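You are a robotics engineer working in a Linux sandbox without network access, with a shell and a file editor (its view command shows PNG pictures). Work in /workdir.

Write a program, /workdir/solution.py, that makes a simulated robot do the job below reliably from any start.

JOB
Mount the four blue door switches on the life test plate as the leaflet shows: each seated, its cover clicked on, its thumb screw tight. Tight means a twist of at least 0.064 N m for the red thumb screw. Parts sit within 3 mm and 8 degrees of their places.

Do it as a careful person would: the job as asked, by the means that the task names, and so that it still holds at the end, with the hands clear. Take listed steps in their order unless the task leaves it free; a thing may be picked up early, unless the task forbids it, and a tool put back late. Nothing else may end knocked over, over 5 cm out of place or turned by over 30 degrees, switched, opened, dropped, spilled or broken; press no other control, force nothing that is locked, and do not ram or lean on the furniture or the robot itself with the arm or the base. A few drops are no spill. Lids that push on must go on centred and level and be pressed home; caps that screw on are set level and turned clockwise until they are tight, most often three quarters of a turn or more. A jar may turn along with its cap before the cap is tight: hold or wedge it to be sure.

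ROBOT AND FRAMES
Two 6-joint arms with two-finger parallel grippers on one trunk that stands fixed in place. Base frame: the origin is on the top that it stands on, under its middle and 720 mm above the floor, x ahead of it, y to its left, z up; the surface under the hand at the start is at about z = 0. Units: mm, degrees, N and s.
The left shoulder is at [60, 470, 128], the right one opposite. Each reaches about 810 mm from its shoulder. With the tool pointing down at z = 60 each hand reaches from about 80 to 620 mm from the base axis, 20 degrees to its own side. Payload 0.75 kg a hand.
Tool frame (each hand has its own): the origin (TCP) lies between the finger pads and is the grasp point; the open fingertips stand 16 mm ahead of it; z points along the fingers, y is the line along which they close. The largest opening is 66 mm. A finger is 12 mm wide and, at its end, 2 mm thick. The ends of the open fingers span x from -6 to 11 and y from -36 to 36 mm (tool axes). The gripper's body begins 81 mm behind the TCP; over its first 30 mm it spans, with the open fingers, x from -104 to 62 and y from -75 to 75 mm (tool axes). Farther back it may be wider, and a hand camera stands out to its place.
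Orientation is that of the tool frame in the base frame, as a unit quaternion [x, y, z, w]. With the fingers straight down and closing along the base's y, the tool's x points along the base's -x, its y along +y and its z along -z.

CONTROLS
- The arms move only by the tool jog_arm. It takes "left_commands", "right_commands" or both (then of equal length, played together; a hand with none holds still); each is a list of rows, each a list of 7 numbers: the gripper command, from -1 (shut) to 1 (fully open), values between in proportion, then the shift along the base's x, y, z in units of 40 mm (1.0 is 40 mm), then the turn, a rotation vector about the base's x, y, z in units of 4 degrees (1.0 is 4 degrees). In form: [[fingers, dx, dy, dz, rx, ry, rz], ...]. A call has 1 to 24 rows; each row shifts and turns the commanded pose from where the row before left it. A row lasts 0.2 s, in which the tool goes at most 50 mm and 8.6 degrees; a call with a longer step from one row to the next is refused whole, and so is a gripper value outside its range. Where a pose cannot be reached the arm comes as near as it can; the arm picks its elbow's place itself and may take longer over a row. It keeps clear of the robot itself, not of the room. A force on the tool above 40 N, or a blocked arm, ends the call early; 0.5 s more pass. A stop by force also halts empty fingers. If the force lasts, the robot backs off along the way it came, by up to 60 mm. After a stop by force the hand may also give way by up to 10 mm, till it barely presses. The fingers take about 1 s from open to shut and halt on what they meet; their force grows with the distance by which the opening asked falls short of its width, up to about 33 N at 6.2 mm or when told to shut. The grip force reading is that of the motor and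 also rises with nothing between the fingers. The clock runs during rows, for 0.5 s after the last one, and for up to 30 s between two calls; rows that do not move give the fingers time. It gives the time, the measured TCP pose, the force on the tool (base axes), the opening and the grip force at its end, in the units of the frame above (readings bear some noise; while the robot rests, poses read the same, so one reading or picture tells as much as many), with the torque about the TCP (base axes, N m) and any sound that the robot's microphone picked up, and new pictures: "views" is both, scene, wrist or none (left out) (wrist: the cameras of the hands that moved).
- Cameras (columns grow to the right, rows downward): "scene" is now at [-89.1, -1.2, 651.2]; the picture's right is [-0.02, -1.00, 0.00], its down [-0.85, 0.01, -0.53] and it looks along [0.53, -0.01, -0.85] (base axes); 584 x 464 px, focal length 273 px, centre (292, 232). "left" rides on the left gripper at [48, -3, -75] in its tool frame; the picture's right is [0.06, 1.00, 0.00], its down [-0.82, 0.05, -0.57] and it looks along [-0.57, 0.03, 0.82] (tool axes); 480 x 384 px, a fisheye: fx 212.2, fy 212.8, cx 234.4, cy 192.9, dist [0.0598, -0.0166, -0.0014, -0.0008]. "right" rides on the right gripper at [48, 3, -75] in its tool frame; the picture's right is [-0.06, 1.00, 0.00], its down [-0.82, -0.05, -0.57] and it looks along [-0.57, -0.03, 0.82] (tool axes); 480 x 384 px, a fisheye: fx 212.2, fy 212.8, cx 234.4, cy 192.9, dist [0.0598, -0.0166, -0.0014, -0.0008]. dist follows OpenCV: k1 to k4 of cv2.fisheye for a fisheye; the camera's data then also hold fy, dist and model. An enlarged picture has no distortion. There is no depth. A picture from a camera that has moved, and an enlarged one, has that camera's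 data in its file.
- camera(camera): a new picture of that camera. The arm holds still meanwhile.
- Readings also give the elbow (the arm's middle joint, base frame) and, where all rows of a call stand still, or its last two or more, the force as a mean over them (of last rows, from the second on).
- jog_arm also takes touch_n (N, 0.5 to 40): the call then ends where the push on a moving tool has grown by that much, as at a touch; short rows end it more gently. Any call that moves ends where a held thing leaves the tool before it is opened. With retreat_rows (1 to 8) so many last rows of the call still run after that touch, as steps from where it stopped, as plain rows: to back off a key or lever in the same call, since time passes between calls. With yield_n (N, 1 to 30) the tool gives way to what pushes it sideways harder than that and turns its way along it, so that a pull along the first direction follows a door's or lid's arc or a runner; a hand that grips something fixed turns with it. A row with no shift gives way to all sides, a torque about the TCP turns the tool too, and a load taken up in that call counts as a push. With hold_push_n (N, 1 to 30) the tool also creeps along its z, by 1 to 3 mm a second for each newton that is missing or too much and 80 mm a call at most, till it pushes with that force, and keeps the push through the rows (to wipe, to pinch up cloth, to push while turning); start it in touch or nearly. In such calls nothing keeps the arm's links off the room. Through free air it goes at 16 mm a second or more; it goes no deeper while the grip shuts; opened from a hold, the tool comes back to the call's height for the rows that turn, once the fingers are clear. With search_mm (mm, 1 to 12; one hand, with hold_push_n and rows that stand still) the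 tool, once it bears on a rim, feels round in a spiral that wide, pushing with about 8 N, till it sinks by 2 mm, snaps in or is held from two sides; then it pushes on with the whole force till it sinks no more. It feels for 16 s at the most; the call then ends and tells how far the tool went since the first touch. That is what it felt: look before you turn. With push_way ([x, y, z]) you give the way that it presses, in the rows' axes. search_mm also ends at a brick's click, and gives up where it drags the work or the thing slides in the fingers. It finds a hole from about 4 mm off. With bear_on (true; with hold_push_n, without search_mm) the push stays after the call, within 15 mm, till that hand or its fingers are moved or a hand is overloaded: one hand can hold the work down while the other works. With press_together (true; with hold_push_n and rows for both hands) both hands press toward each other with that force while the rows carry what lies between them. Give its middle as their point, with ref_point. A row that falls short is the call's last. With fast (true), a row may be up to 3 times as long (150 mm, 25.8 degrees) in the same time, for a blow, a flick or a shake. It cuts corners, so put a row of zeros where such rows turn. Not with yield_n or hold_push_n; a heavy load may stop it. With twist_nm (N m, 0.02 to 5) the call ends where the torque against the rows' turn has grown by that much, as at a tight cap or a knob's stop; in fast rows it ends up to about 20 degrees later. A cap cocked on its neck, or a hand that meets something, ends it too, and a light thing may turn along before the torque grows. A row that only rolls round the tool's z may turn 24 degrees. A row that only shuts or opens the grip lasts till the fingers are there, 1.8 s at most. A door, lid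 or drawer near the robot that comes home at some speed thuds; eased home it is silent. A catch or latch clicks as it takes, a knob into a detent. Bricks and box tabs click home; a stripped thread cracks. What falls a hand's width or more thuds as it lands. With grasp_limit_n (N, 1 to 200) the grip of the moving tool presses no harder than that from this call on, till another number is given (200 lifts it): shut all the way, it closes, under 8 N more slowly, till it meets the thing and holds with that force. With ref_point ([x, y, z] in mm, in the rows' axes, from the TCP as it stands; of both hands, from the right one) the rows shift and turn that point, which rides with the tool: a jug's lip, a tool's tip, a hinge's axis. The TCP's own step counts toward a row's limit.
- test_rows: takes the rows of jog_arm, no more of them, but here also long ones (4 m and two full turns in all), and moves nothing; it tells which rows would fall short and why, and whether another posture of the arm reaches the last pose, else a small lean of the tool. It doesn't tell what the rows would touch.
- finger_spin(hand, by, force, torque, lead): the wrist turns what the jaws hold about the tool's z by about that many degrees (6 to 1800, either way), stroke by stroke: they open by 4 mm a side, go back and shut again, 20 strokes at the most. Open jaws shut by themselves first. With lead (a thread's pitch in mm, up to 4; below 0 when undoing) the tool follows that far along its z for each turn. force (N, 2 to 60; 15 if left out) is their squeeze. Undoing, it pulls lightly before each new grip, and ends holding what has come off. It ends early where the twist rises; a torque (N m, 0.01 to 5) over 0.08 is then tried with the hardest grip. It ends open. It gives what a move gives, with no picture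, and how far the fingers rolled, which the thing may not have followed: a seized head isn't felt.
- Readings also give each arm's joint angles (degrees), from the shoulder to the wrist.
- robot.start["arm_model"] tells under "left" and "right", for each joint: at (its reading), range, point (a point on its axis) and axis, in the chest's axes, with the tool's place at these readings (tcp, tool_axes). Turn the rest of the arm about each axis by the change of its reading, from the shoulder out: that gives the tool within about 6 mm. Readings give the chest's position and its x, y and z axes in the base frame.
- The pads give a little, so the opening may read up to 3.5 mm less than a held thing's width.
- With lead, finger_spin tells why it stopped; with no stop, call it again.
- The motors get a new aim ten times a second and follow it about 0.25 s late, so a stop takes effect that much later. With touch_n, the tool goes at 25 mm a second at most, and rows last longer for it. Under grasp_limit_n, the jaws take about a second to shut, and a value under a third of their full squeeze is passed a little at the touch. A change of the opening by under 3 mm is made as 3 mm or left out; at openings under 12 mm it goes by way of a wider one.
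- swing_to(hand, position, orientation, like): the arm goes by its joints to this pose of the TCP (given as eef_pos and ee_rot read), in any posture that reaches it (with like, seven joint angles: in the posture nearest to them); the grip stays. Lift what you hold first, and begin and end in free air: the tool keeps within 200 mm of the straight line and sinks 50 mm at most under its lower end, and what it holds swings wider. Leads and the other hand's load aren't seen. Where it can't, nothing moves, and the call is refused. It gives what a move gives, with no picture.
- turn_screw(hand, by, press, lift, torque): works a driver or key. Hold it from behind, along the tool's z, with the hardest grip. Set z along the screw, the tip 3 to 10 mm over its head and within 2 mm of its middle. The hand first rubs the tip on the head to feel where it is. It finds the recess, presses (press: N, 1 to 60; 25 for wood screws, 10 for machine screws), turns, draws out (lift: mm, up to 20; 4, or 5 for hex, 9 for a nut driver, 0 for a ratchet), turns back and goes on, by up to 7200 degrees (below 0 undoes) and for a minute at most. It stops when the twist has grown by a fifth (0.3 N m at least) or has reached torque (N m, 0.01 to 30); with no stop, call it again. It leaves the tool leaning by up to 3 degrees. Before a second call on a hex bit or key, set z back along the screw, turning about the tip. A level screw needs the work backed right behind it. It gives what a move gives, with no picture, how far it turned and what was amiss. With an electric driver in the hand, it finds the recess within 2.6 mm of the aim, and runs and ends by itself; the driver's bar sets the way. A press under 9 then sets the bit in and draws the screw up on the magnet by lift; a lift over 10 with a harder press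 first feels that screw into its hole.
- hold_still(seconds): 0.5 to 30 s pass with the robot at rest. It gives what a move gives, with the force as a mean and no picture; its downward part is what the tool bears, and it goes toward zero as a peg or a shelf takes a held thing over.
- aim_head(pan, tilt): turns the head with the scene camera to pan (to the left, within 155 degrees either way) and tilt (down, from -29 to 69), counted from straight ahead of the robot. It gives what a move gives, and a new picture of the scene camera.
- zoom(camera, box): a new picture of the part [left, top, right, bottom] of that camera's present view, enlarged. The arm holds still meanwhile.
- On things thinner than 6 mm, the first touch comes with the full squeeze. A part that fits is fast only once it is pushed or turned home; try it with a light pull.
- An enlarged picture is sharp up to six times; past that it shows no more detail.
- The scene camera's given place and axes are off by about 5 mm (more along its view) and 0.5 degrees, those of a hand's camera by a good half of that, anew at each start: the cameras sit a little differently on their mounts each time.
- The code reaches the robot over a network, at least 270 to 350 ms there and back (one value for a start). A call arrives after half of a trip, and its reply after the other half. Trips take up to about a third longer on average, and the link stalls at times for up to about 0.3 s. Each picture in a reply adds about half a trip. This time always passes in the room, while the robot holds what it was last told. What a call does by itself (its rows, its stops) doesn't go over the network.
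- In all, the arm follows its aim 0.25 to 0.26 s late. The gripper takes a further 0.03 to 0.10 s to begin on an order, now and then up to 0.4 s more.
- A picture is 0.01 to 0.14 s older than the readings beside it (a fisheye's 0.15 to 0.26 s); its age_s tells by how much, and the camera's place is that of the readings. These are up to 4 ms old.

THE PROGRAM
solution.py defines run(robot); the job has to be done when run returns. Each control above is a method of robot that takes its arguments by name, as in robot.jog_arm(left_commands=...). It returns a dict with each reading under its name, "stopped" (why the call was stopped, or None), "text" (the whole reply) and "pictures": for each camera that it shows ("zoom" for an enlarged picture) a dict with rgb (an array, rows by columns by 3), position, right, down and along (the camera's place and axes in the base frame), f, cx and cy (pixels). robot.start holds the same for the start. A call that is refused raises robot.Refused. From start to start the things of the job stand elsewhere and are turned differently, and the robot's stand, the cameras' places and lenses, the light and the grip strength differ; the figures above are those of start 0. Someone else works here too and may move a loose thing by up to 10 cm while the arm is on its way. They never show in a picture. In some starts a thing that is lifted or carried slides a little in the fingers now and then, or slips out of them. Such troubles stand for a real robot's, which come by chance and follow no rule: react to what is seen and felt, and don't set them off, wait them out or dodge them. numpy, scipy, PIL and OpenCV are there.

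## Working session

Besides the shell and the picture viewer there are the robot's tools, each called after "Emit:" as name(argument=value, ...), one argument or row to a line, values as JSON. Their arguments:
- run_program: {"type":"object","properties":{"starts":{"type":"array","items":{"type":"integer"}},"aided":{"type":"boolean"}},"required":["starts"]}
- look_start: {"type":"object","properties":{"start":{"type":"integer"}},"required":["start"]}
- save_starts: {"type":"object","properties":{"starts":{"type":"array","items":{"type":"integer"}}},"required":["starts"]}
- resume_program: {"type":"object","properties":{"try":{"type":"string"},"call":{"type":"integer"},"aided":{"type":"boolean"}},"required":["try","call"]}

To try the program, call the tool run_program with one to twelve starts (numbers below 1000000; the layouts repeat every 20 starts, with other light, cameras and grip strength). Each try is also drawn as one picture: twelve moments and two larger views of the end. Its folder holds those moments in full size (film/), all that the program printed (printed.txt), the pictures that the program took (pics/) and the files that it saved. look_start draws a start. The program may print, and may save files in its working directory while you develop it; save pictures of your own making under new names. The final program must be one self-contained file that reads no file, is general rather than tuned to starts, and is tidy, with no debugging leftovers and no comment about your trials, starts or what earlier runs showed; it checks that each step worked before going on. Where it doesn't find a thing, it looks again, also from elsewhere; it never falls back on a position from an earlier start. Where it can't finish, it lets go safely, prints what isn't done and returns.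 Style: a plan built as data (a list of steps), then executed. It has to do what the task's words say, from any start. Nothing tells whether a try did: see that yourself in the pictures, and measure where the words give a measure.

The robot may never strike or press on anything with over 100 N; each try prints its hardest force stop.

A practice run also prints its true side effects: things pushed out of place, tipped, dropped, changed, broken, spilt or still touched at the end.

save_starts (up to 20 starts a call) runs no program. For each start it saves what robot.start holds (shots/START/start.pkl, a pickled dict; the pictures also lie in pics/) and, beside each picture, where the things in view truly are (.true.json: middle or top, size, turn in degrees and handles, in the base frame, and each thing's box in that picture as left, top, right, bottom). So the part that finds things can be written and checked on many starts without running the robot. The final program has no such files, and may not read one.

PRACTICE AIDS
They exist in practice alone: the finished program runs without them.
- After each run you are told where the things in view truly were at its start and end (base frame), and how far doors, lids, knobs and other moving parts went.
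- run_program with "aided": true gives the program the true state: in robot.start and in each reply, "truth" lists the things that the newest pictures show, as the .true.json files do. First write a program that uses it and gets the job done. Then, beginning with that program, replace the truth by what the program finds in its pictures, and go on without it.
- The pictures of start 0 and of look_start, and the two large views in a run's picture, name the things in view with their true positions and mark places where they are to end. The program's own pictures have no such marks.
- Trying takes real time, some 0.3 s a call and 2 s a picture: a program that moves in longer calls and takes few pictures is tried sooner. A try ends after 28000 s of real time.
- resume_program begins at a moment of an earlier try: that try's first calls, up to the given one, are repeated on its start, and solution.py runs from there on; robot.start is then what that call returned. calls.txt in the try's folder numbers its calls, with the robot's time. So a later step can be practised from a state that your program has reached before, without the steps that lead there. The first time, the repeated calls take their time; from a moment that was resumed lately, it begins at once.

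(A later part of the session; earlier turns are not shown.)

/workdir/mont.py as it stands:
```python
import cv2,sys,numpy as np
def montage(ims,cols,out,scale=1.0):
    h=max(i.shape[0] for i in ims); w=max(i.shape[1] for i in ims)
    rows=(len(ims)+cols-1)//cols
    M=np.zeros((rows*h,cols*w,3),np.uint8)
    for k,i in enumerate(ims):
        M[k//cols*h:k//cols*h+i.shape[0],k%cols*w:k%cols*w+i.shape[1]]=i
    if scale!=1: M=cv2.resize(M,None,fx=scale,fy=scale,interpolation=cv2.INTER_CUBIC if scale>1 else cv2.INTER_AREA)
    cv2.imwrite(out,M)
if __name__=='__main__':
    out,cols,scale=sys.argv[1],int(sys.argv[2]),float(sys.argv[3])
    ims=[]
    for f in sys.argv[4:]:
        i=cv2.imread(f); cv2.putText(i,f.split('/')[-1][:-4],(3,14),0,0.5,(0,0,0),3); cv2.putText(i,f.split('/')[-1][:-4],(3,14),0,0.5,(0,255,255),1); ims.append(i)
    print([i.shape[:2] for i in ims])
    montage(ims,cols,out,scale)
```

```bash
cd /workdir; cat src/c_models.py src/d_vision.py
```

```text
# ---------------------------------------------------------------- the things of the job
# A switch, a cover and a station have their origin under the plunger and x toward the screw hole.
# A screw has its origin at the tip and z toward the head. Fixtures have theirs on the bench.

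HOLE = 27.5                         # from the plunger to the screw hole
STATIONS = (78, 26, -26, -78)       # along the plate's y
HOLDER_HOLES = (60, 20, -20, -60)   # along the holder's y
HOLDER_TOP = 16


def make_switch():
    tab = np.vstack([[[-8.45, -8.5], [-8.45, 8.5]], arc(27.3, 0, 8.5, -90, 180, 11)])
    return Body([(box(-7, 5.35, -6.35, 6.35, 0, 25.1), BLUE),
                 (box(5.35, 8.7, -6.35, 6.35, 9.2, 25.1), BLUE),
                 (box(8.7, 16.4, -6.35, 6.35, 6.8, 25.1), BLUE),
                 (prism(tab, 25.1, 26.4), MIRROR),
                 (box(-7.25, 13.7, -7.15, 7.15, 26.4, 28), BLUE),
                 (lathe(0, 0, (2.7, 28), (2.7, 39.3), count=16), DARK)],
                [at_height(arc(HOLE, 0, 3.75, count=14), 26.4)])


def make_cover():
    rear = np.vstack([arc(-6.4, 6.5, 4.5, 90, 90, 6), arc(-6.4, -6.5, 4.5, 180, 90, 6), [[14, -11], [14, 11]]])
    front = np.vstack([[[14, -11], [14, 11]], arc(27.25, 0, 11, -90, 180, 13)])
    return Body([(prism(rear, 0, 5.45), GREY),
                 (prism(front, 0, 7.1), GREY),
                 (lathe(0, 0, (9.3, 5.45), (10.7, 9.4), (5.2, 14.7)), GREY),
                 (lathe(0, 0, (5, 14.7), (5, 18.5), count=20), GREY)],
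                [at_height(arc(27.4, 0, 5, count=18), 7.1)])


def make_screw():
    return Body([(lathe(0, 0, (1.8, 0), (1.8, 10.65), count=12), STEEL),
                 (lathe(0, 0, (7.1, 10.65), (7.1, 12.35)), STEEL),
                 (lathe(0, 0, (4.55, 12.35), (4.55, 24.9), count=16), STEEL),
                 (lathe(0, 0, (9.2, 24.9), (10.05, 25.7), (10.05, 36.2), (9.2, 37), count=32), RED)])


def make_plate():
    solids, rings = [(box(-33.6, 53, -111.2, 111.2, 0, 11.7), STEEL)], []
    solids += [(lathe(x, y, (4.1, 11.7), (4.1, 15.9), count=12), DARK) for x in (-25.1, 44.8) for y in (-103, 103)]
    for y in STATIONS:
        loops = [at_height([[x0, y - w], [x1, y - w], [x1, y + w], [x0, y + w]], z) for x0, x1, w, z in (
            (-11.7, 20.75, 11.9, 11.7), (-11.7, 20.75, 11.9, 27.8), (-8.8, 18.6, 8.65, 27.8),
            (-7.3, 17.1, 7.15, 26.3), (-7.3, 17.1, 7.15, 11.7))]
        solids += [(np.vstack([loop[[k, (k + 1) % 4]] for loop in loops]), GREEN) for k in range(4)]
        solids += [(box(5.9, 17.1, y - 7.15, y + 7.15, 11.7, 19.7), GREEN),
                   (lathe(HOLE, y, (5.15, 11.7), (5.15, 38.2), count=16), MIRROR)]
        rings.append(at_height(arc(HOLE, y, 3.25, count=12), 38.2))
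    return Body(solids, rings, spacing=2)


def make_fingers(opening):
    """The ends of both fingers, in the tool frame."""
    wedge = np.vstack([box(-1.7, 8.4, 0, 1.6, 16, 16), box(-16.2, 15.7, 3.95, 20.5, -24, -24)])[::2] + [0, opening / 2, 0]
    return Body([(wedge * [1, side, 1], DARK) for side in (1, -1)])


SWITCH, COVER, SCREW, PLATE = make_switch(), make_cover(), make_screw(), make_plate()
HOLDER = Body([(box(-16, 16, -80, 80, 0, HOLDER_TOP), DARK)],
              [at_height(arc(0, y, 3.1, count=12), HOLDER_TOP) for y in HOLDER_HOLES])
CARRIER = Body([(box(-88, 88, -25, 25, 0, 16), DARK)], spacing=3)


# ---------------------------------------------------------------- pictures and pose fitting

def ramp(values, low, high):
    return np.clip((values - low) / (high - low), 0, 1)


def camera_pose(data):
    axes = np.array([data["right"], data["down"], data["along"]], float).T
    return pose(Rotation.from_matrix(axes).as_matrix(), data["position"])


class Picture:
    """An undistorted picture; frame is the camera's pose in the space in which things are located."""

    def __init__(self, rgb, f, centre, frame, bright=None):
        self.rgb, self.f, self.centre, self.frame = np.asarray(rgb, np.uint8), f, centre, frame
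        self.size = np.array(self.rgb.shape[1::-1])
        self.bright = bright or max(np.percentile(self.rgb[::4, ::4].max(2), 80), 60)
        self._blurred = {}

    @classmethod
    def of(cls, data, frame=None):
        return cls(data["rgb"], data["f"], np.array([data["cx"], data["cy"]]) - 0.5, camera_pose(data) if frame is None else frame)

    def around(self, points, margin):
        """The part of the picture that shows these points, with a margin in mm."""
        pixels, margin = self.project(points), margin * self.scale(np.mean(points, 0))
        low = np.clip(pixels.min(0) - margin, 0, self.size - 24).astype(int)
        high = np.clip(pixels.max(0) + margin, low + 24, self.size).astype(int)
        return Picture(self.rgb[low[1]:high[1], low[0]:high[0]], self.f, self.centre - low, self.frame, self.bright)

    def halved(self):
        rgb = cv2.resize(self.rgb, None, fx=0.5, fy=0.5, interpolation=cv2.INTER_AREA)
        return Picture(rgb, self.f / 2, (self.centre - 0.5) / 2, self.frame, self.bright)

    @cached_property
    def stuff(self):
        """How much each pixel looks like each kind of stuff."""
        smooth = self.blurred(0.8)
        red, green, blue = np.moveaxis(np.log(smooth + 6), 2, 0)
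        stuff = np.ones((8, *red.shape), np.float32)
        stuff[BLUE] = ramp(blue - green, 0.33, 0.5) * ramp(blue - red, 0.4, 0.6)
        stuff[RED] = ramp(red - green, 0.45, 0.8)
        stuff[GREEN] = ramp(green - np.maximum(red, blue), 0.08, 0.24)
        plain = 1 - stuff[BLUE:DARK].max(0)
        stuff[DARK] = plain * ramp(smooth.max(2) / self.bright, 0.65, 0.4)
        stuff[GREY] = plain * ramp(blue - red, 0.45, 0.25)
        stuff[[STEEL, MIRROR]] = 0.3 + 0.7 * plain
        return stuff

    def blurred(self, sigma):
        sigma = round(2 ** (round(2 * np.log2(sigma)) / 2), 2)
        if sigma not in self._blurred:
            self._blurred[sigma] = cv2.GaussianBlur(self.rgb.astype(np.float32), (0, 0), sigma)
        return self._blurred[sigma]

    def project(self, points):
        local = apply(inv(self.frame), points)
        return local[..., :2] / np.maximum(local[..., 2:], 1) * self.f + self.centre

    def holds(self, pixels, margin=3):
        return ((pixels >= margin) & (pixels < self.size - margin)).all(-1)

    def on_level(self, pixel, z):
        """The point at height z that shows at a pixel."""
        ray = self.frame[:3, :3] @ np.append((np.asarray(pixel) - self.centre) / self.f, 1)
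        return self.frame[:3, 3] + ray * (z - self.frame[2, 3]) / ray[2]

    def scale(self, point):
        """Pixels per mm at a point."""
        return self.f / max(apply(inv(self.frame), point)[2], 1)


def lookup(image, pixels):
    pixels = pixels.astype(np.float32)
    return cv2.remap(image, pixels[..., 0], pixels[..., 1], cv2.INTER_LINEAR, borderMode=cv2.BORDER_REPLICATE)


class Trace:
    """The edges of a body that a picture should show, and where it does show them."""

    def __init__(self, picture, body, frame, screens=()):
        eye = apply(inv(frame), picture.frame[:3, 3])
        index, across, stuff = body.outline(eye, [(other, inv(frame) @ place) for other, place in screens])
        keep = picture.holds(picture.project(apply(frame, body.points[index])))
        self.picture, self.body = picture, body
        self.index, self.across, self.stuff = index[keep], across[keep], stuff[:, keep]
        self.points = body.points[self.index]
        plain = (self.stuff[0] == self.stuff[1]) & (self.stuff[0] != ANY)
        self.weight = body.length[self.index] * np.where(plain, 0.5, 1.0)
        self.scale = picture.scale(apply(frame, body.middle))
        self.lay(frame)

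    def lay(self, frame):
        def project(points):
            return self.picture.project(apply(frame, points))
        self.pixels = project(self.points)
        self.tangent = unit(project(self.points + 0.1 * self.body.tangents[self.index]) - self.pixels)
        self.normal = self.tangent[:, ::-1] * [-1, 1]
        self.normal *= np.sign(((project(self.points + 0.1 * self.across) - self.pixels) * self.normal).sum(1))[:, None]

    def match(self, frame, spread):
        """Seek each edge along its normal; spread (pixels) is how far off it is likely to be."""
        self.lay(frame)
        step = max(0.7, spread / 4)
        offsets = np.arange(-13, 14) * step
        line = self.pixels[:, None] + self.normal[:, None] * offsets[:, None]
        image = self.picture.blurred(max(0.7, 0.6 * step))
        aside = self.tangent[:, None] * max(1.5, step, 0.35 * self.scale)
        colour = sum(lookup(image, line + k * aside) for k in (-1, 0, 1)) / 3
        contrast = np.zeros(line.shape[:2])
        contrast[:, 1:-1] = norm(colour[:, 2:] - colour[:, :-2], axis=2)
        relative = contrast / (norm(colour, axis=2) + 40)
        score = np.maximum(relative - 0.008, 0) / (relative + 0.03)
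        reach = int(np.clip(round(2.2 / step), 2, 3))
        for material in np.unique(self.stuff[self.stuff != ANY]):
            likeness = lookup(self.picture.stuff[material], line)
            for side, roll in ((0, reach), (1, -reach)):
                shown = np.roll(likeness, roll, 1)
                own, other = self.stuff[side] == material, self.stuff[1 - side] == material
                score[own] *= 0.1 + 0.9 * shown[own]
                if material in (BLUE, RED, GREEN):
                    score[other & ~own] *= 1 - 0.85 * shown[other & ~own]
        score *= (contrast >= np.roll(contrast, 1, 1)) & (contrast > np.roll(contrast, -1, 1))
        score[:, :reach] = score[:, -reach:] = 0
        odds = (score * np.exp(-0.5 * (offsets / (1.5 * spread)) ** 2)) ** 2
        best = odds.argmax(1).clip(1, len(offsets) - 2)
        rows = np.arange(len(best))
        before, peak, after = (contrast[rows, best + k] for k in (-1, 0, 1))
        self.offset = offsets[best] + step * np.clip(0.5 * (after - before) / (2 * peak - before - after + 1e-6), -1, 1)
        self.target = self.pixels + self.normal * self.offset[:, None]
        self.strength = score[rows, best]
        self.trust = self.weight * self.strength * (odds[rows, best] / (odds.sum(1) + 1e-9)) ** 2

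    def equations(self, frame, pivot):
        """Each edge's miss in pixels, and its change with a shift and a turn about the pivot."""
        camera = self.picture.frame
        world = apply(frame, self.points)
        local = apply(inv(camera), world)
        flat = local[:, :2] / local[:, 2:]
        miss = ((self.target - flat * self.picture.f - self.picture.centre) * self.normal).sum(1)
        slope = np.c_[self.normal, -(self.normal * flat).sum(1)] * (self.picture.f / local[:, 2:]) @ camera[:3, :3].T
        return miss, np.c_[slope, np.radians(np.cross(world - pivot, slope))]

    @property
    def tolerance(self):
        return max(0.8, 0.22 * self.scale)


@dataclass
class Fit:
    frame: np.ndarray
    quality: float = 0.0    # share of the expected edges that were found in place
    seen: float = 0.0       # length of the expected edges, mm
    information: np.ndarray = None


def fit(picture, body, guess, spread=3.0, sigma=(10, 10, 10, 10, 10, 10), screens=(), prior=None):
    """Refine a body's pose on a picture's edges.

    spread is how far off the guess may look (mm); sigma weighs the pull toward the prior pose (mm and degrees).
    """
    frame, prior = guess, guess if prior is None else prior
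    stiffness = np.diag(1 / np.square(sigma)) if np.ndim(sigma) == 1 else sigma
    trace = Trace(picture, body, frame, screens)
    spreads = np.geomspace(max(spread * trace.scale, 2.0), 1.5 * trace.tolerance, 4 + int(min(spread, 4)))
    for k, pixels in enumerate(spreads):
        if k in (2, len(spreads) - 1):
            trace = Trace(picture, body, frame, screens)
        if len(trace.index) < 10:
            return Fit(guess)
        trace.match(frame, pixels)
        for width in (1.5 * pixels, pixels, 0.7 * pixels):
            pivot = apply(frame, body.middle)
            miss, slope = trace.equations(frame, pivot)
            weight = trace.trust / (1 + (miss / width) ** 2) ** 2 / (3 * width ** 2)
            drift = np.r_[apply(prior, body.middle) - pivot, rotvec(prior[:3, :3] @ frame[:3, :3].T)]
            information = slope.T @ (slope * weight[:, None])
            step = np.linalg.solve(information + stiffness, slope.T @ (miss * weight) + stiffness @ drift)
            frame = shift(*step[:3]) @ turned_about(frame, rot(step[3:]), pivot)
    miss = trace.equations(frame, pivot)[0]
    found = ramp(trace.strength, 0.1, 0.45) * np.exp(-0.5 * (miss / trace.tolerance) ** 2)
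    return Fit(frame, found @ trace.weight / trace.weight.sum(), trace.weight.sum(), information)


def search(picture, body, frames, radius, screens=(), keep=4):
    """Slide each of the poses across the picture by up to radius (mm); the best, as (score, pixel shift, pose)."""
    scale = picture.scale(apply(frames[0], body.middle))
    shrink = min(1.0, 1.3 / scale)
    image = cv2.resize(picture.blurred(max(0.7, 0.4 / shrink)), None, fx=shrink, fy=shrink, interpolation=cv2.INTER_AREA)
    level = norm(image, axis=2) + 40
    dx, dy = (cv2.Sobel(image, cv2.CV_32F, *order) / 4 / level[..., None] for order in ((1, 0), (0, 1)))
    whole = np.sqrt((dx ** 2 + dy ** 2).sum(2)) + 1e-6
    layers = []
    for heading in np.arange(8) * np.pi / 8:
        along = norm(dx * np.cos(heading) + dy * np.sin(heading), axis=2)
        layers.append(cv2.dilate(((along / whole) ** 4 * ramp(whole, 0.015, 0.09)).astype(np.float32), np.ones((3, 3))))
    layers += [cv2.resize(layer, image.shape[1::-1], interpolation=cv2.INTER_AREA) for layer in picture.stuff]
    reach = int(radius * scale * shrink) + 1
    layers = np.pad(np.array(layers), ((0, 0), (reach, reach), (reach, reach)), constant_values=0.2)
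    windows = np.lib.stride_tricks.sliding_window_view(layers, (2 * reach + 1, 2 * reach + 1), axis=(1, 2))

    def votes(layer, pixels, weight):
        u, v = np.clip(np.rint((pixels + 0.5) * shrink - 0.5).astype(int), 0, np.array(image.shape[1::-1]) - 1).T
        return np.tensordot(weight.astype(np.float32), windows[layer, v, u], 1)

    found = []
    for frame in frames:
        trace = Trace(picture, body, frame, screens)
        if len(trace.index) < 10:
            continue
        heading = np.rint(np.arctan2(trace.normal[:, 1], trace.normal[:, 0]) * 8 / np.pi).astype(int) % 8
        score = votes(heading, trace.pixels, trace.weight)
        for side, sign in ((0, -1), (1, 1)):
            border = (trace.stuff[side] != trace.stuff[1 - side]) & np.isin(trace.stuff[side], (BLUE, RED, GREEN))
            inward = sign * trace.normal[border] * max(scale, 1.5)
            for way in (1, -1) if border.any() else ():
                score += way * votes(8 + trace.stuff[side][border], trace.pixels[border] + way * inward, trace.weight[border])
        score /= trace.weight.sum() ** 0.75
        v, u = np.unravel_index(score.argmax(), score.shape)
        found.append((score[v, u], (np.array([u, v]) - reach) / shrink, frame))
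    return sorted(found, key=lambda item: -item[0])[:keep]


def slid_level(picture, body, frame, pixels):
    """The pose moved at its own height so that it shows shifted by so many pixels."""
    middle = apply(frame, body.middle)
    return shift(*(picture.on_level(picture.project(middle) + pixels, middle[2]) - middle)) @ frame
```

```bash
cd /workdir; cat src/e_arm.py src/f_survey.py
```

```text
# ---------------------------------------------------------------- the arms

UPPER_ARM, FOREARM, HAND, ELBOW_BEND = 305.94, 300.0, 199.7, 11.31
JOINT_LOW = np.array([-30, -60, 22, -120, 14, -168])     # the range that the plans keep to
JOINT_HIGH = np.array([75.3, 66, 160, 120, 121, 168])
SAG = np.array([0, 0.215, 0.17, 0.95, 0.62, 0])             # how far a joint sags, degrees for each N m of weight
FRICTION = np.array([0.29, 0.145, 0.25, 0.12, 0.12, 0.27])  # how far it trails its aim, degrees
LOAD_FRICTION = np.array([0, 0.093, 0.093, 0.2, 0.2, 0])    # and how much farther for each N m
ERROR_SPREAD = np.array([1.5, 0.8, 0.8, 3, 2, 2.5, 6, 6, 6, 0.7, 0.7, 0.7, 0.5, 0.5, 0.5, 0.3, 0.3, 0.3])
BENCH_MIDDLE = np.array([280.0, 50, 0])
DOWN = turn(y=180)


class Trouble(Exception):
    """A step did not work out; the scene has to be looked at anew."""


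class Linkage:
    """Kinematics of one arm."""

    def __init__(self, side):
        self.sign = 1 if side == "right" else -1
        self.shoulder = np.array([60.0, -470 * self.sign, 128])

    def links(self, joints):
        """The frames at the shoulder, the elbow, the wrist and the tool."""
        a, b, c, d, e, f = joints
        shoulder = shift(*self.shoulder) @ turn(z=self.sign * a)
        elbow = shoulder @ turn(y=b + ELBOW_BEND) @ shift(z=UPPER_ARM) @ turn(y=c - ELBOW_BEND)
        wrist = elbow @ shift(z=FOREARM) @ turn(z=self.sign * d) @ turn(y=e)
        return shoulder, elbow, wrist, wrist @ turn(z=self.sign * f) @ shift(z=HAND)

    def tool(self, joints):
        return self.links(joints)[3]

    def solve(self, tools):
        """Joint angles for a tool pose, or for an array of them."""
        x, y, z = np.moveaxis(tools[..., :3, 3] - HAND * tools[..., :3, 2] - self.shoulder, -1, 0)
        heading, out = np.arctan2(y, x), np.hypot(x, y)
        bend = np.arccos(np.clip((out ** 2 + z ** 2 - UPPER_ARM ** 2 - FOREARM ** 2) / (2 * UPPER_ARM * FOREARM), -1, 1))
        lean = np.arctan2(out, z) - np.arctan2(FOREARM * np.sin(bend), UPPER_ARM + FOREARM * np.cos(bend))
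        forearm = Rotation.from_euler("ZY", np.stack([heading, lean + bend], -1)).as_matrix()
        rest = np.swapaxes(forearm, -1, -2) @ tools[..., :3, :3]
        angles = [self.sign * heading, lean, bend, self.sign * np.arctan2(rest[..., 1, 2], rest[..., 0, 2]),
                  np.arccos(np.clip(rest[..., 2, 2], -1, 1)), self.sign * np.arctan2(rest[..., 2, 1], -rest[..., 2, 0])]
        return np.degrees(np.stack(angles, -1)) + [0, -ELBOW_BEND, ELBOW_BEND, 0, 0, 0]

    def jacobian(self, joints, point):
        """Shift of a point that rides with the tool (mm) and turn of the tool (degrees), per degree of each joint."""
        shoulder, elbow, wrist, _ = self.links(joints)
        hinges = ((shoulder, 2, self.sign), (shoulder, 1, 1), (elbow, 1, 1), (elbow, 2, self.sign), (wrist, 1, 1), (wrist, 2, self.sign))
        axes = np.array([sign * frame[:3, axis] for frame, axis, sign in hinges])
        levers = np.array([point - frame[:3, 3] for frame, _, _ in hinges])
        return np.c_[np.radians(np.cross(axes, levers)), axes].T

    def lag(self, joints):
        """How far the motors must aim ahead of the joints against the arm's weight, and against friction."""
        shoulder, elbow, wrist, tool = (frame[:3, 3] for frame in self.links(joints))
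        torque = np.zeros(6)
        for weight, point, count in ((5.9, (shoulder + elbow) / 2, 2), (6.9, (elbow + wrist) / 2, 4), (6.4, 0.58 * wrist + 0.42 * tool, 6)):
            torque[:count] -= weight * np.degrees(self.jacobian(joints, point)[2, :count]) / 1000
        return -SAG * torque, FRICTION + LOAD_FRICTION * np.abs(torque)


class Arm:
    """One arm, moved by its joints. Poses are true ones: the readings corrected by what the hand camera has shown."""

    def __init__(self, robot, side):
        self.robot, self.side, self.linkage = robot, side, Linkage(side)
        self.lens = robot.start["pictures"][side]
        self.take(robot.start)
        self.aim, self.grip = self.read, 1.0
        self.stated_mount = inv(self.linkage.tool(self.read)) @ camera_pose(self.lens)
        self.measured_mount = self.stated_mount
        self.sightings = []
        self.adopt(np.zeros(18))

    def take(self, reply):
        self.reply = reply
        rotation = Rotation.from_quat(reply[self.side + "_ee_rot"]).as_matrix()
        self.read = self.linkage.solve(pose(rotation, reply[self.side + "_eef_pos"]))
        self.opening = reply[self.side + "_opening"]

    def adopt(self, errors):
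        """Take these as the errors of the joints' readings, of the arm's stand and of its camera's mount."""
        self.errors, self.offsets = errors, errors[:6]
        self.base = shift(*BENCH_MIDDLE) @ twist(errors[6:12]) @ shift(*-BENCH_MIDDLE)
        self.mount = twist(errors[12:]) @ self.measured_mount

    def calibrate(self, seen, known):
        """Refit the errors with one more sighting of a fixture whose pose is known."""
        self.sightings.append((self.read, inv(self.pose @ self.mount) @ seen @ inv(known)))

        def misses(errors):
            self.adopt(errors)
            rows = [errors / ERROR_SPREAD]
            for read, view in self.sightings:
                tool = self.tool(read)
                error, spot = tool @ self.mount @ view, apply(tool, (0, 0, 50))
                rows.append(np.r_[(apply(error, spot) - spot) / 0.4, rotvec(error) / 0.2])
            return np.concatenate(rows)

        self.adopt(least_squares(misses, self.errors, method="lm", x_scale=ERROR_SPREAD, xtol=1e-4, ftol=1e-4).x)

    def tool(self, read):
        return self.base @ self.linkage.tool(read + self.offsets)

    def solve(self, tools):
        """The readings at which the tool has these poses."""
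        return self.linkage.solve(inv(self.base) @ tools) - self.offsets

    @property
    def pose(self):
        return self.tool(self.read)

    @property
    def fingers(self):
        return make_fingers(self.opening), self.pose

    def between(self, start, end, mm=36.0, degrees=7.5):
        """Joint angles at even steps from start to end, each short enough for a row."""
        count = 1
        while True:
            steps = [start + (end - start) * k / count for k in range(count + 1)]
            tools = [self.linkage.tool(step) for step in steps]
            excess = max(np.max(np.array(gap(a, b)) / (mm, degrees)) for a, b in zip(tools, tools[1:]))
            if excess <= 1 and np.abs(end - start).max() < 1.5 * degrees * count:
                return steps[1:]
            count = max(count + 1, int(count * excess))

    def rows(self, aims):
        tools = [self.linkage.tool(aim) for aim in [self.aim, *aims]]
        shifts = np.diff(np.round([tool[:3, 3] for tool in tools], 1), axis=0)    # the robot rounds shifts to 0.1 mm
        return [[self.grip, *(step / 40).tolist(), *(rotvec(b[:3, :3] @ a[:3, :3].T) / 4).tolist()]
                for step, a, b in zip(shifts, tools, tools[1:])]

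    def play(self, aims, **options):
        """Send the motors through these aims, a row each."""
        for first in range(0, len(aims), 24):
            batch = aims[first:first + 24]
            self.take(self.robot.jog_arm(**{self.side + "_commands": self.rows(batch)}, **options))
            self.aim = batch[-1]
            if self.reply["stopped"] or "out of reach" in self.reply["text"]:
                self.aim = self.aim_for(self.read, 0)
                raise Trouble(f"the {self.side} arm was held up ({self.reply['stopped'] or 'out of reach'})")

    def anchor(self):
        """Give the motors a known aim that keeps the arm where it is."""
        self.aim = self.aim_for(self.read, 0)
        tool = self.linkage.tool(self.aim)
        self.take(self.robot.swing_to(hand=self.side, position=tool[:3, 3].round(1).tolist(),
                                      orientation=Rotation.from_matrix(tool[:3, :3]).as_quat().tolist()))

    def aim_for(self, wanted, way):
        """Where the motors must aim for the joints to come to rest at wanted, turning that way (-1 to 1)."""
        sag, friction = self.linkage.lag(wanted)
        return wanted + sag + way * friction

    def move(self, *goals, mm=36.0, degrees=7.5):
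        """Go through tool poses in free air."""
        aims, start = [self.aim], self.read
        for wanted in self.solve(np.array(goals)):
            aims += self.between(aims[-1], self.aim_for(wanted, np.clip((wanted - start) / 0.2, -1, 1)), mm, degrees)
            start = wanted
        self.play(aims[1:])

    def glide(self, goal, mm=5.0):
        """Go to a near pose in a straight line, taking up the joints' friction at once."""
        distance, angle = gap(self.pose, goal)
        count = int(max(distance / mm, angle / (0.6 * mm))) + 1
        path = self.solve(np.array([blend(self.pose, goal, k / count) for k in range(count + 1)]))
        way = np.clip((path[-1] - path[0]) / 0.2, -1, 1)
        aims = [self.aim_for(wanted, way * (1 if k else 0.8)) for k, wanted in enumerate(path)]
        self.play(self.between(self.aim, aims[0]) + aims[1:])

    def settle(self, goal, point, within=0.8, height=1.5, tries=6):
        """Glide to a pose till a point of the tool frame lies that near to its place, sideways and in height."""
        for _ in range(tries):
            self.glide(goal)
            miss = apply(self.pose, point) - apply(goal, point)
            if norm(miss[:2]) < within and abs(miss[2]) < height:
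                break

    def relax(self):
        """Stop pushing."""
        self.play(self.between(self.aim, self.aim_for(self.read, 0), mm=8))

    def set_opening(self, opening, **options):
        self.grip = float(np.clip(opening / 33 - 1, -1, 1))
        self.play([self.aim], **options)

    def look(self, points, least=30):
        """An enlarged picture of the hand camera that takes in these points."""
        local = apply(inv(self.pose @ self.mount), points)
        local[:, 2] = np.maximum(local[:, 2], 0.4 * norm(local, axis=1))
        matrix = np.array([[self.lens["f"], 0, self.lens["cx"]], [0, self.lens["fy"], self.lens["cy"]], [0, 0, 1]])
        pixels = cv2.fisheye.distortPoints((local[:, :2] / local[:, 2:])[None], matrix, np.array(self.lens["dist"], float))[0]
        half = np.clip(np.ptp(pixels, axis=0).max() / 2, least, 130)
        middle = np.clip((pixels.min(0) + pixels.max(0)) / 2, half + 20, np.array(self.lens["rgb"].shape[1::-1]) - half - 20)
        data = self.robot.zoom(camera=self.side, box=np.r_[middle - half, middle + half].round().astype(int).tolist())["pictures"]["zoom"]
        self.read = self.linkage.solve(camera_pose(data) @ inv(self.stated_mount))
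        return Picture.of(data, self.pose @ self.mount)

    def measure_mount(self):
        """Find where the camera truly sits by the fingertips in its picture."""
        fingers, frame = self.fingers
        picture = self.look(apply(frame, box(-5, 15, -48, 48, -15, 25)))
        _, pixels, _ = search(picture, fingers, [frame], 10)[0]
        middle = apply(frame, fingers.middle)
        guess = shift(*picture.frame[:3, :2] @ pixels / picture.scale(middle)) @ frame
        found = fit(picture, fingers, guess, sigma=(5, 5, 5, 0.15, 0.15, 0.15))
        if found.quality > 0.4:
            self.measured_mount = inv(found.frame) @ picture.frame
            self.adopt(self.errors)
        return found.quality


# ---------------------------------------------------------------- finding things on the bench

BENCH = box(-10, 560, -340, 480, 0, 40)     # where the things of the job may lie
LEVEL = (30, 30, 0.05, 0.05, 0.05, 20)      # how freely a thing that stands on the bench is fitted


def bench_picture(robot, focal=1200.0):
    """One sharp picture of the whole bench, put together from enlarged ones that are exposed alike."""
    whole = Picture.of(robot.camera(camera="scene")["pictures"]["scene"])
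    corners = np.clip(whole.project(BENCH), 0, whole.size - 1).round()
    low, high = corners.min(0), corners.max(0)
    factor = focal / whole.f
    tile = (whole.size / factor).astype(int)
    counts = np.ceil((high - low) / (tile - 2)).astype(int)
    centre = (whole.centre - low) * factor
    canvas = np.zeros((*((high - low - 2) * factor).astype(int)[::-1], 3), np.uint8)
    for corner in itertools.product(*(np.linspace(a, b - size, n) for a, b, size, n in zip(low, high, tile, counts))):
        left, top = np.clip(np.round(corner), 0, whole.size - tile).astype(int).tolist()
        right, bottom = left + int(tile[0]), top + int(tile[1])
        part = Picture.of(robot.zoom(camera="scene", box=[left, top, right, bottom])["pictures"]["zoom"])
        small = cv2.resize(part.rgb, (right - left, bottom - top), interpolation=cv2.INTER_AREA)
        gain = np.median((whole.rgb[top:bottom, left:right] + 1.0) / (small + 1.0), axis=(0, 1)).astype(np.float32)
        warp = np.c_[np.eye(2) * focal / part.f, centre - part.centre * focal / part.f]
        cv2.warpAffine(np.clip(part.rgb * gain, 0, 255).astype(np.uint8), warp, canvas.shape[1::-1], canvas,
                       borderMode=cv2.BORDER_TRANSPARENT)
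    return Picture(canvas, focal, centre, part.frame)


def patches(picture, mask, z, least, most):
    """Places at height z of the mask's patches whose area (square mm) lies between least and most."""
    _, _, stats, middles = cv2.connectedComponentsWithStats(mask.astype(np.uint8))
    places = [picture.on_level(middle, z) for middle in middles[1:]]
    return [place for place, area in zip(places, stats[1:, cv2.CC_STAT_AREA]) if least < area / picture.scale(place) ** 2 < most]


def locate(picture, body, guesses, radius, sigma=LEVEL, keep=3, screens=()):
    """The best fit of a body that lies within radius of one of the guessed poses, at that pose's height."""
    view = picture.around(np.vstack([apply(guess, body.bounds) for guess in guesses]), radius + 8)
    fits = [fit(view, body, slid_level(view, body, guess, pixels), sigma=sigma, screens=screens)
            for _, pixels, guess in search(view, body, guesses, radius, screens, keep)]
    return max(fits, key=lambda found: found.quality, default=Fit(guesses[0]))


def find_plate(picture):
    """The plate shows as four green sockets in a row."""
    small = picture.halved()
    greens = patches(small, cv2.morphologyEx((small.stuff[GREEN] > 0.5).astype(np.uint8), cv2.MORPH_CLOSE, np.ones((3, 3))), 22, 150, 1800)
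    fits = [Fit(np.eye(4))]
    for a, b in itertools.permutations(greens, 2):
        inner = [min(norm(a + (b - a) * share - other) for other in greens) for share in (1 / 3, 2 / 3)]
        if abs(norm(a - b) - (STATIONS[0] - STATIONS[-1])) < 14 and max(inner) < 10:
            guess = shift(*(a + b)[:2] / 2) @ turn(z=np.degrees(np.arctan2(*(a - b)[1::-1])) - 90) @ shift(x=-4.5)
            fits.append(locate(picture, PLATE, [guess], 12, sigma=(30, 30, 8, 0.3, 0.3, 20)))
    return max(fits, key=lambda found: found.quality)
```

```bash
cd /workdir; cat dev/core.py dev/exp.py; cat solution.py
```

```text
import glob as _g
for _f in sorted(_g.glob('/workdir/src/[a-y]_*.py')): exec(compile(open(_f).read(),_f,'exec'))
import pickle,sys,time
np.set_printoptions(precision=2,suppress=True,linewidth=200)
class Logged:
    """records every call"""
    def __init__(s,robot): s._r=robot; s.log=[]; s.start=robot.start; s.Refused=robot.Refused; s.tag=None
    def __getattr__(s,name):
        def call(**kw):
            r=getattr(s._r,name)(**kw); s.log.append(dict(call=name,kw=kw,tag=s.tag,r={k:v for k,v in r.items() if k!='pictures'},pic={k:{a:b for a,b in v.items() if a!='rgb'} for k,v in r.get('pictures',{}).items()})); return r
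        return call
    def save(s,**extra): pickle.dump(dict(log=s.log,start={k:v for k,v in s.start.items() if k!='pictures'},**extra),open('log.pkl','wb'))
def draw(pic,body,frame,screens=(),zoom=1,img=None):
    im=cv2.resize(np.clip(pic.rgb,0,255).astype(np.uint8)[...,::-1],None,fx=zoom,fy=zoom,interpolation=cv2.INTER_CUBIC) if img is None else img
    t=Trace(pic,body,frame,screens)
    if len(t.index)<2: return im
    t.match(frame,1.5*t.tolerance)
    for p,g,o,s,l in zip(t.pixels,t.tangent,t.offset,t.strength,t.body.length[t.index]):
        c=(0,255,0) if abs(o)<t.tolerance and s>.25 else (0,255,255) if s>.25 and abs(o)<2*t.tolerance else (255,0,255)
        h=g*min(l*t.scale*.25,2.5)
        a=((p-h+.5)*zoom-.5)*16; b=((p+h+.5)*zoom-.5)*16
        cv2.line(im,tuple(a.astype(int)),tuple(b.astype(int)),c,1,cv2.LINE_AA,4)
    return im
def loadpic(path):
    import json
    d=json.load(open(path[:-4]+'.json')); d['rgb']=cv2.imread(path)[...,::-1]; return d
def pk(P): return (P.rgb,P.f,P.centre,P.frame)
def checkpoint(robot,name,**state):
    arms=[v for v in state.values() if isinstance(v,Arm)]
    for a in arms: a.robot=None
    pickle.dump({k:(('arm',v.__dict__) if isinstance(v,Arm) else v) for k,v in state.items()},open(name+'.pkl','wb'))
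    for a in arms: a.robot=robot
    print('checkpoint',name,'after call',len(robot.log))
def restore(robot,path):
    st=pickle.load(open(path,'rb'))
    for k,v in st.items():
        if isinstance(v,tuple) and v and isinstance(v[0],str) and v[0]=='arm':
            a=Arm.__new__(Arm); a.__dict__.update(v[1]); a.robot=robot; st[k]=a
    return st
_n=[0]
def show(name,pic,*items,screens=()):
    im=None
    for k,(b,f) in enumerate(items): im=draw(pic,b,f,[s for s in list(screens)+list(items) if s[0] is not b],img=im)
    if im is None: im=pic.rgb[...,::-1]
    _n[0]+=1; cv2.imwrite('o%02d_%s.png'%(_n[0],name),im)
def tw(T): return np.r_[T[:3,3],rotvec(T)]
def st(A,name=''):
    r=A.reply; print(name,'pos',A.pose[:3,3],'F',np.array(r[A.side+'_contact_force']),'open',A.opening,'g',r[A.side+'_grasp_force'],'lag',A.aim-A.read, [l for l in r['text'].split('\n') if 'sound' in l.lower() or 'click' in l.lower() or 'thud' in l.lower()] or '')
from core import *
def rest(A):
    return A.solve(shift(250,A.linkage.shoulder[1],220)@DOWN)
def park(A):
    q=rest(A); mid=q.copy(); mid[0]=A.read[0]
    A.move(A.tool(mid),A.tool(q))
def sight(A,F,pts=None,screens=(),cal=True):
    P=A.look(apply(A.pose,box(-30,70,-60,60,50,50)) if pts is None else pts,least=60)
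    sc=[A.fingers,*screens]
    f=fit(P,PLATE,F,spread=3,screens=sc,sigma=(5,5,5,1,1,1))
    print('plate',round(f.quality,2),tw(inv(F)@f.frame)); show('plate',P,(PLATE,f.frame),screens=sc)
    if f.quality>.4 and cal: A.calibrate(f.frame,F)
    return f,P
def see(A,body,guess,radius=10,yaws=(0,),name='see',sigma=(10,10,3,3,3,10),screens=()):
    P=A.look(apply(guess,body.bounds)+0,least=55)
    sc=[A.fingers,*screens]
    f=locate(P,body,[turned_about(guess,rot((0,0,a)),apply(guess,body.middle)) for a in yaws],radius,sigma=sigma,screens=sc)
    print(name,round(f.quality,2),tw(inv(guess)@f.frame)); show(name,P,(body,f.frame),screens=sc)
    return f.frame
def inhand(A,body,guess,name='hand',sigma=(2,2,2,4,4,4)):
    P=A.look(apply(guess,body.bounds)+0,least=55)
    sc=[A.fingers]
    f=fit(P,body,guess,spread=3,sigma=sigma,screens=sc)
    print(name,round(f.quality,2),tw(inv(guess)@f.frame)); show(name,P,(body,f.frame),A.fingers)
    return inv(A.pose)@f.frame
def err(A,goal,name=''):
    print(name,'err',A.pose[:3,3]-goal[:3,3],rotvec(A.pose@inv(goal)),'F',np.array(A.reply[A.side+'_contact_force']))
def up(T,z): return shift(z=z)@T
def main(go):
    def run(robot):
        robot=Logged(robot); out={}
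        try: go(robot,out)
        finally: robot.save(**out)
    return run
def startup(robot,sides='LR'):
    L,R=Arm(robot,'left'),Arm(robot,'right')
    for A in (L,R): A.anchor(); park(A)
    robot.aim_head(pan=0,tilt=62)
    P=bench_picture(robot)
    f=find_plate(P); F=shift(*f.frame[:2,3])@turn(z=rotvec(f.frame)[2]); print('plate',tw(f.frame))
    for A in (R,L):
        if A.side[0].upper() not in sides: continue
        print('mount',A.measure_mount(),tw(A.mount@inv(A.stated_mount)))
        views=[(0,0,0,40),(-70,-15,0,20),(70,-10,10,0),(180,10,-10,30)] if A is L else [(0,0,0,-70),(70,-15,0,-60),(140,0,10,-70),(-50,15,0,-70)]
        for k,(yaw,pitch,roll,y) in enumerate(views):
            T=shift(*apply(F,[10,y,25]))@turn(z=yaw)@DOWN@turn(y=pitch)@turn(x=roll)@shift(z=-85)
            A.move(T); A.play([A.aim])
            P=A.look(apply(A.pose,box(-30,70,-60,60,50,50)),least=80); sc=[A.fingers]
            if k==0: f=locate(P,PLATE,[F@turn(z=a) for a in (-5,-2.5,0,2.5,5)],30,sigma=(30,30,30,6,6,6),screens=sc)
            else: f=locate(P,PLATE,[F],14,sigma=(10,10,10,3,3,3),screens=sc,keep=1)
            f=fit(P,PLATE,f.frame,spread=1.5,screens=sc); print('plate',round(f.quality,2),tw(inv(F)@f.frame))
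            if f.quality>.4: A.calibrate(f.frame,F)
        if A is R: park(A)
    return L,R,F
def world(F,x,y,z=0,true=(301,50)): return F@shift(x-true[0],y-true[1],z)
def pick(A,body,S,grasp,opening,hover=45,name='',height=1.0):
    A.grip=opening/33-1
    U=A.pose; U[2,3]=max(U[2,3],110)
    A.move(U,up(S@grasp,90),S@grasp@shift(z=-hover)); A.play([A.aim])
    S=see(A,body,S,yaws=(-6,0,6),name=name)
    G=S@grasp
    A.glide(G@shift(z=-12)); err(A,G@shift(z=-12),12)
    A.glide(G@shift(z=-3)); err(A,G@shift(z=-3),3)
    A.settle(G,(3,0,16),within=1.2,height=height); err(A,G,'settled')
    A.set_opening(0); st(A,'shut')
    A.glide(up(G,30)); err(A,up(G,30)); st(A)
    return inhand(A,body,A.pose@inv(grasp))
def put_switch(A,F,H,y):
    seat=F@shift(0,y,13); T=seat@inv(H)
    A.move(up(A.pose,50),up(T,80),up(T,30)); A.play([A.aim])
    sight(A,F,screens=[(SWITCH,A.pose@H)])
    H=inhand(A,SWITCH,A.pose@H); foot=H[:3,3]
    at=lambda x,z:seat@shift(x,0,z)@inv(H)
    A.settle(at(-.5,18),foot); err(A,at(-.5,18),18)
    for x,z in ((-1,10),(-2,4),(-2,-2)):
        A.glide(at(x,z),mm=3); err(A,at(0,0),z)
    A.relax(); err(A,at(0,0),'relaxed')
    A.set_opening(30); st(A,'open')
    A.glide(up(T,40))
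    see(A,SWITCH,seat,radius=3,screens=[(PLATE,F)])
def said(A): print('  said:',[l for l in A.reply['text'].split('\n') if not l.startswith(('left','right','chest','head'))],A.reply['stopped'])
def raw(A,n=3,**kw):
    A.take(A.robot.jog_arm(**{A.side+'_commands':[[A.grip,0,0,0,0,0,0]]*n},**kw)); said(A)
def screw_grasp(alpha,deep=5,along=31):
    a=np.radians(alpha); z=-np.array([np.cos(a),0,np.sin(a)]); x=np.array([np.sin(a),0,-np.cos(a)])
    return pose(np.c_[x,np.cross(z,x),z],(0,0,along))@shift(-2.5,0,deep-16)
def lying(F,x,y,yaw): return world(F,x,y,10.05)@turn(z=yaw)@turn(y=-90)@shift(z=-18.5)
def roll(A,to,step=22,**kw):
    n=int(abs(to-A.aim[5])/step)+1; a=A.aim.copy(); e=a.copy(); e[5]=to
    A.play([a+(e-a)*(k+1)/n for k in range(n)],**kw)
import sys; sys.path.insert(0,'/workdir/dev')
from exp import *
def go(robot,out):
    s=restore(robot,'/workdir/runs/026_start0/k3.pkl'); L,R,F=s['L'],s['R'],s['F']
    A=R
    S=F@shift(HOLE,-78,37.5); G=S@shift(z=25+16-1)@turn(z=-90)@DOWN
    def rep(n): 
        r=A.reply; print(n,'q6 %.1f'%A.read[5],A.pose[:3,3]-G[:3,3],'M',r['right_moment'][2],'lag6 %.2f'%(A.aim-A.read)[5],A.opening,r['right_grasp_force'],[l for l in r['text'].split('\n') if l.startswith(('heard','stopped'))] or '')
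    roll(A,-165); G=pose(A.pose[:3,:3],G[:3,3])@shift(x=-1); A.settle(G,(0,0,10)); A.relax(); rep('back')
    A.set_opening(0,grasp_limit_n=200); A.relax(); rep('shut')
    checkpoint(robot,'shut',L=L,R=R,F=F)
    for k in range(60):
        roll(A,A.aim[5]+(8 if (A.aim-A.read)[5]<1 else 4),step=4.1); rep(k)
        if 'crack' in A.reply['text']: break
    for k in range(3): roll(A,A.aim[5]+8,step=4.1); rep(k)
run=main(go)
```

```bash
cd /workdir; ls shots/0 shots/0/pics runs | head -80; cat shots/0/pics/*scene*.true.json | head -c 5000
```

```text
runs:
002_start0
003_start0
004_start0
005_start0
006_start0
006_start3
007_start0
007_start3
008_start0
009_start0
009_start12
009_start16
009_start3
009_start5
009_start9
010_start0
011_start0
012_start0
013_start1
013_start13
013_start15
013_start16
013_start2
013_start4
013_start5
013_start7
014_start0
015_start0
016_start0
017_start0
018_start0
019_start0
019_start21
019_start7
020_start0
020_start7
021_start0
022_start0
023_start0
024_start0
025_start0
026_start0
027_start0

shots/0:
pics
start.pkl

shots/0/pics:
000_left.json
000_left.png
000_left.true.json
000_right.json
000_right.png
000_right.true.json
000_scene.json
000_scene.png
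000_scene.true.json
{"time_s": 0.0, "things": [{"name": "blue door switch", "centre": [144.0, 188.0, 8.0], "size": [45.0, 18.0, 28.0], "yaw": -172.0, "tilt": 29, "foot_top_z": [-15.0, 31.0], "box": [208, 282, 217, 301]}, {"name": "blue door switch", "centre": [338.0, 334.0, 14.0], "size": [45.0, 18.0, 28.0], "yaw": 157.0, "tilt": 0, "foot_top_z": [0.0, 28.0], "box": [161, 216, 177, 229]}, {"name": "blue door switch", "centre": [440.0, 180.0, 8.0], "size": [45.0, 18.0, 28.0], "yaw": -134.0, "tilt": 29, "foot_top_z": [-15.0, 31.0], "box": [222, 188, 235, 202]}, {"name": "blue door switch", "centre": [181.0, 288.0, 8.0], "size": [45.0, 18.0, 28.0], "yaw": 122.0, "tilt": 29, "foot_top_z": [-15.0, 31.0], "box": [165, 269, 186, 285]}, {"name": "grey switch cover", "centre": [349.0, -103.0, 8.0], "size": [50.0, 22.0, 15.0], "yaw": -22.0, "tilt": 0, "foot_top_z": [0.0, 15.0], "box": [319, 213, 330, 228]}, {"name": "red thumb screw", "centre": [464.0, -62.0, 10.0], "size": [20.0, 20.0, 37.0], "yaw": 23.0, "tilt": 90, "foot_top_z": [0.0, 20.0], "box": [305, 184, 314, 195]}, {"name": "grey switch cover", "centre": [199.0, -109.0, 8.0], "size": [50.0, 22.0, 15.0], "yaw": 41.0, "tilt": 0, "foot_top_z": [0.0, 15.0], "box": [324, 260, 341, 277]}, {"name": "red thumb screw", "centre": [313.0, -226.0, 10.0], "size": [20.0, 20.0, 37.0], "yaw": -30.0, "tilt": 90, "foot_top_z": [0.0, 20.0], "box": [365, 223, 374, 236]}, {"name": "grey switch cover", "centre": [422.0, -143.0, 8.0], "size": [50.0, 22.0, 15.0], "yaw": -11.0, "tilt": 0, "foot_top_z": [0.0, 15.0], "box": [331, 193, 340, 207]}, {"name": "red thumb screw", "centre": [141.0, 76.0, 10.0], "size": [20.0, 20.0, 37.0], "yaw": -107.0, "tilt": 90, "foot_top_z": [0.0, 20.0], "box": [251, 285, 266, 295]}, {"name": "grey switch cover", "centre":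 [276.0, -162.0, 8.0], "size": [50.0, 22.0, 15.0], "yaw": -32.0, "tilt": 0, "foot_top_z": [0.0, 15.0], "box": [341, 234, 355, 251]}, {"name": "red thumb screw", "centre": [209.0, 10.0, 10.0], "size": [20.0, 20.0, 37.0], "yaw": 51.0, "tilt": 90, "foot_top_z": [0.0, 20.0], "box": [280, 260, 294, 272]}, {"name": "black rubber boot", "centre": [388.0, -570.0, 11.0], "size": [26.0, 26.0, 22.0], "yaw": -90.0, "tilt": 0, "foot_top_z": [0.0, 22.0], "box": [476, 200, 488, 210]}, {"name": "leaflet", "centre": [587.0, -470.0, 133.0], "size": [420.0, 193.0, 265.0], "yaw": -90.0, "tilt": 0, "foot_top_z": [0.0, 265.0], "box": [362, 67, 534, 182]}, {"name": "coil spring", "centre": [373.0, -319.0, 23.0], "size": [14.0, 14.0, 25.0], "yaw": -90.0, "tilt": 0, "foot_top_z": [10.0, 35.0], "box": [396, 203, 404, 212]}, {"name": "brown switch housing", "centre": [290.0, -568.0, 18.0], "size": [44.0, 28.0, 36.0], "yaw": -78.0, "tilt": 0, "foot_top_z": [0.0, 36.0], "box": [484, 223, 507, 240]}]}
```

View /workdir/start0/pics/000_scene.png

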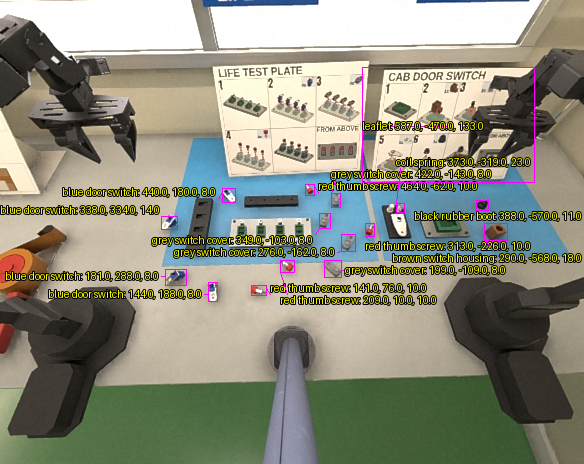

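```bash
cd /workdir; cat > dev/lay.py <<'E'
import json,glob
def things(s):
    out=[]
    for f in glob.glob(f'/workdir/shots/{s}/pics/*.true.json'):
        for t in json.load(open(f))['things']:
            if not any(o['name']==t['name'] and o['centre']==t['centre'] for o in out): out.append(t)
    return out
if __name__=='__main__':
  names=set()
  for s in range(20):
    T=things(s); names|={t['name'] for t in T}
    def f(n): return ' '.join('(%d,%d,%d|%d,%d)'%(*t['centre'],t['yaw'],t['tilt']) for t in T if n in t['name'])
    print(s,'LEAF',f('leaflet'),'HOLD',f('holder'),f('rack'),'CAR',f('carrier'))
  print(names)
E
python3 dev/lay.py; ls runs/024_start0 runs/024_start0/film
```

```text
0 LEAF (587,-470,133|-90,0) HOLD   CAR 
1 LEAF  HOLD   CAR 
2 LEAF  HOLD   CAR 
3 LEAF (587,-470,133|-90,0) HOLD   CAR 
4 LEAF (493,139,133|-87,0) HOLD   CAR 
5 LEAF  HOLD (318,50,8|-90,0)  CAR 
6 LEAF  HOLD   CAR 
7 LEAF  HOLD   CAR 
8 LEAF  HOLD (418,50,8|-90,0)  CAR 
9 LEAF  HOLD   CAR 
10 LEAF  HOLD (418,100,8|-90,0)  CAR 
11 LEAF (587,-470,133|-90,0) HOLD   CAR 
12 LEAF  HOLD (418,50,8|-90,0)  CAR 
13 LEAF  HOLD (368,50,8|-90,0)  CAR 
14 LEAF  HOLD (418,50,8|-90,0)  CAR 
15 LEAF  HOLD (418,50,8|-90,0)  CAR (343,250,8|-90,0)
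16 LEAF (537,-420,133|-90,0) HOLD   CAR 
17 LEAF  HOLD (418,50,8|-90,0)  CAR 
18 LEAF  HOLD (418,100,8|-90,0)  CAR 
19 LEAF  HOLD   CAR (343,250,8|-90,0)
{'black rubber boot', 'blue door switch', 'screw holder', 'grey switch cover', 'leaflet', 'red thumb screw', 'coil spring', 'switch plunger', 'switch carrier', 'brown switch housing', 'boot tip'}
runs/024_start0:
calls.txt
film
film.png
held.pkl
log.pkl
o01_.png
o02_hand.png
o03_plate.png
o04_hand.png
o05_see.png
o06_hand.png
o07_see.png
o08_see.png
over.pkl
pics
printed.txt
solution.py
stood.pkl

runs/024_start0/film:
00_202s.png
01_228s.png
02_228s.png
03_240s.png
04_240s.png
05_254s.png
06_254s.png
07_268s.png
08_268s.png
09_283s.png
10_283s.png
11_291s.png
```

```bash
cd /workdir; python3 mont.py /tmp/m.png 4 0.8 $(for s in 1 3 4 6 8 9 10 11 12 14 17 19; do echo shots/$s/pics/000_scene.png; done)
```

```text
[(464, 584), (464, 584), (464, 584), (464, 584), (464, 584), (464, 584), (464, 584), (464, 584), (464, 584), (464, 584), (464, 584), (464, 584)]
```

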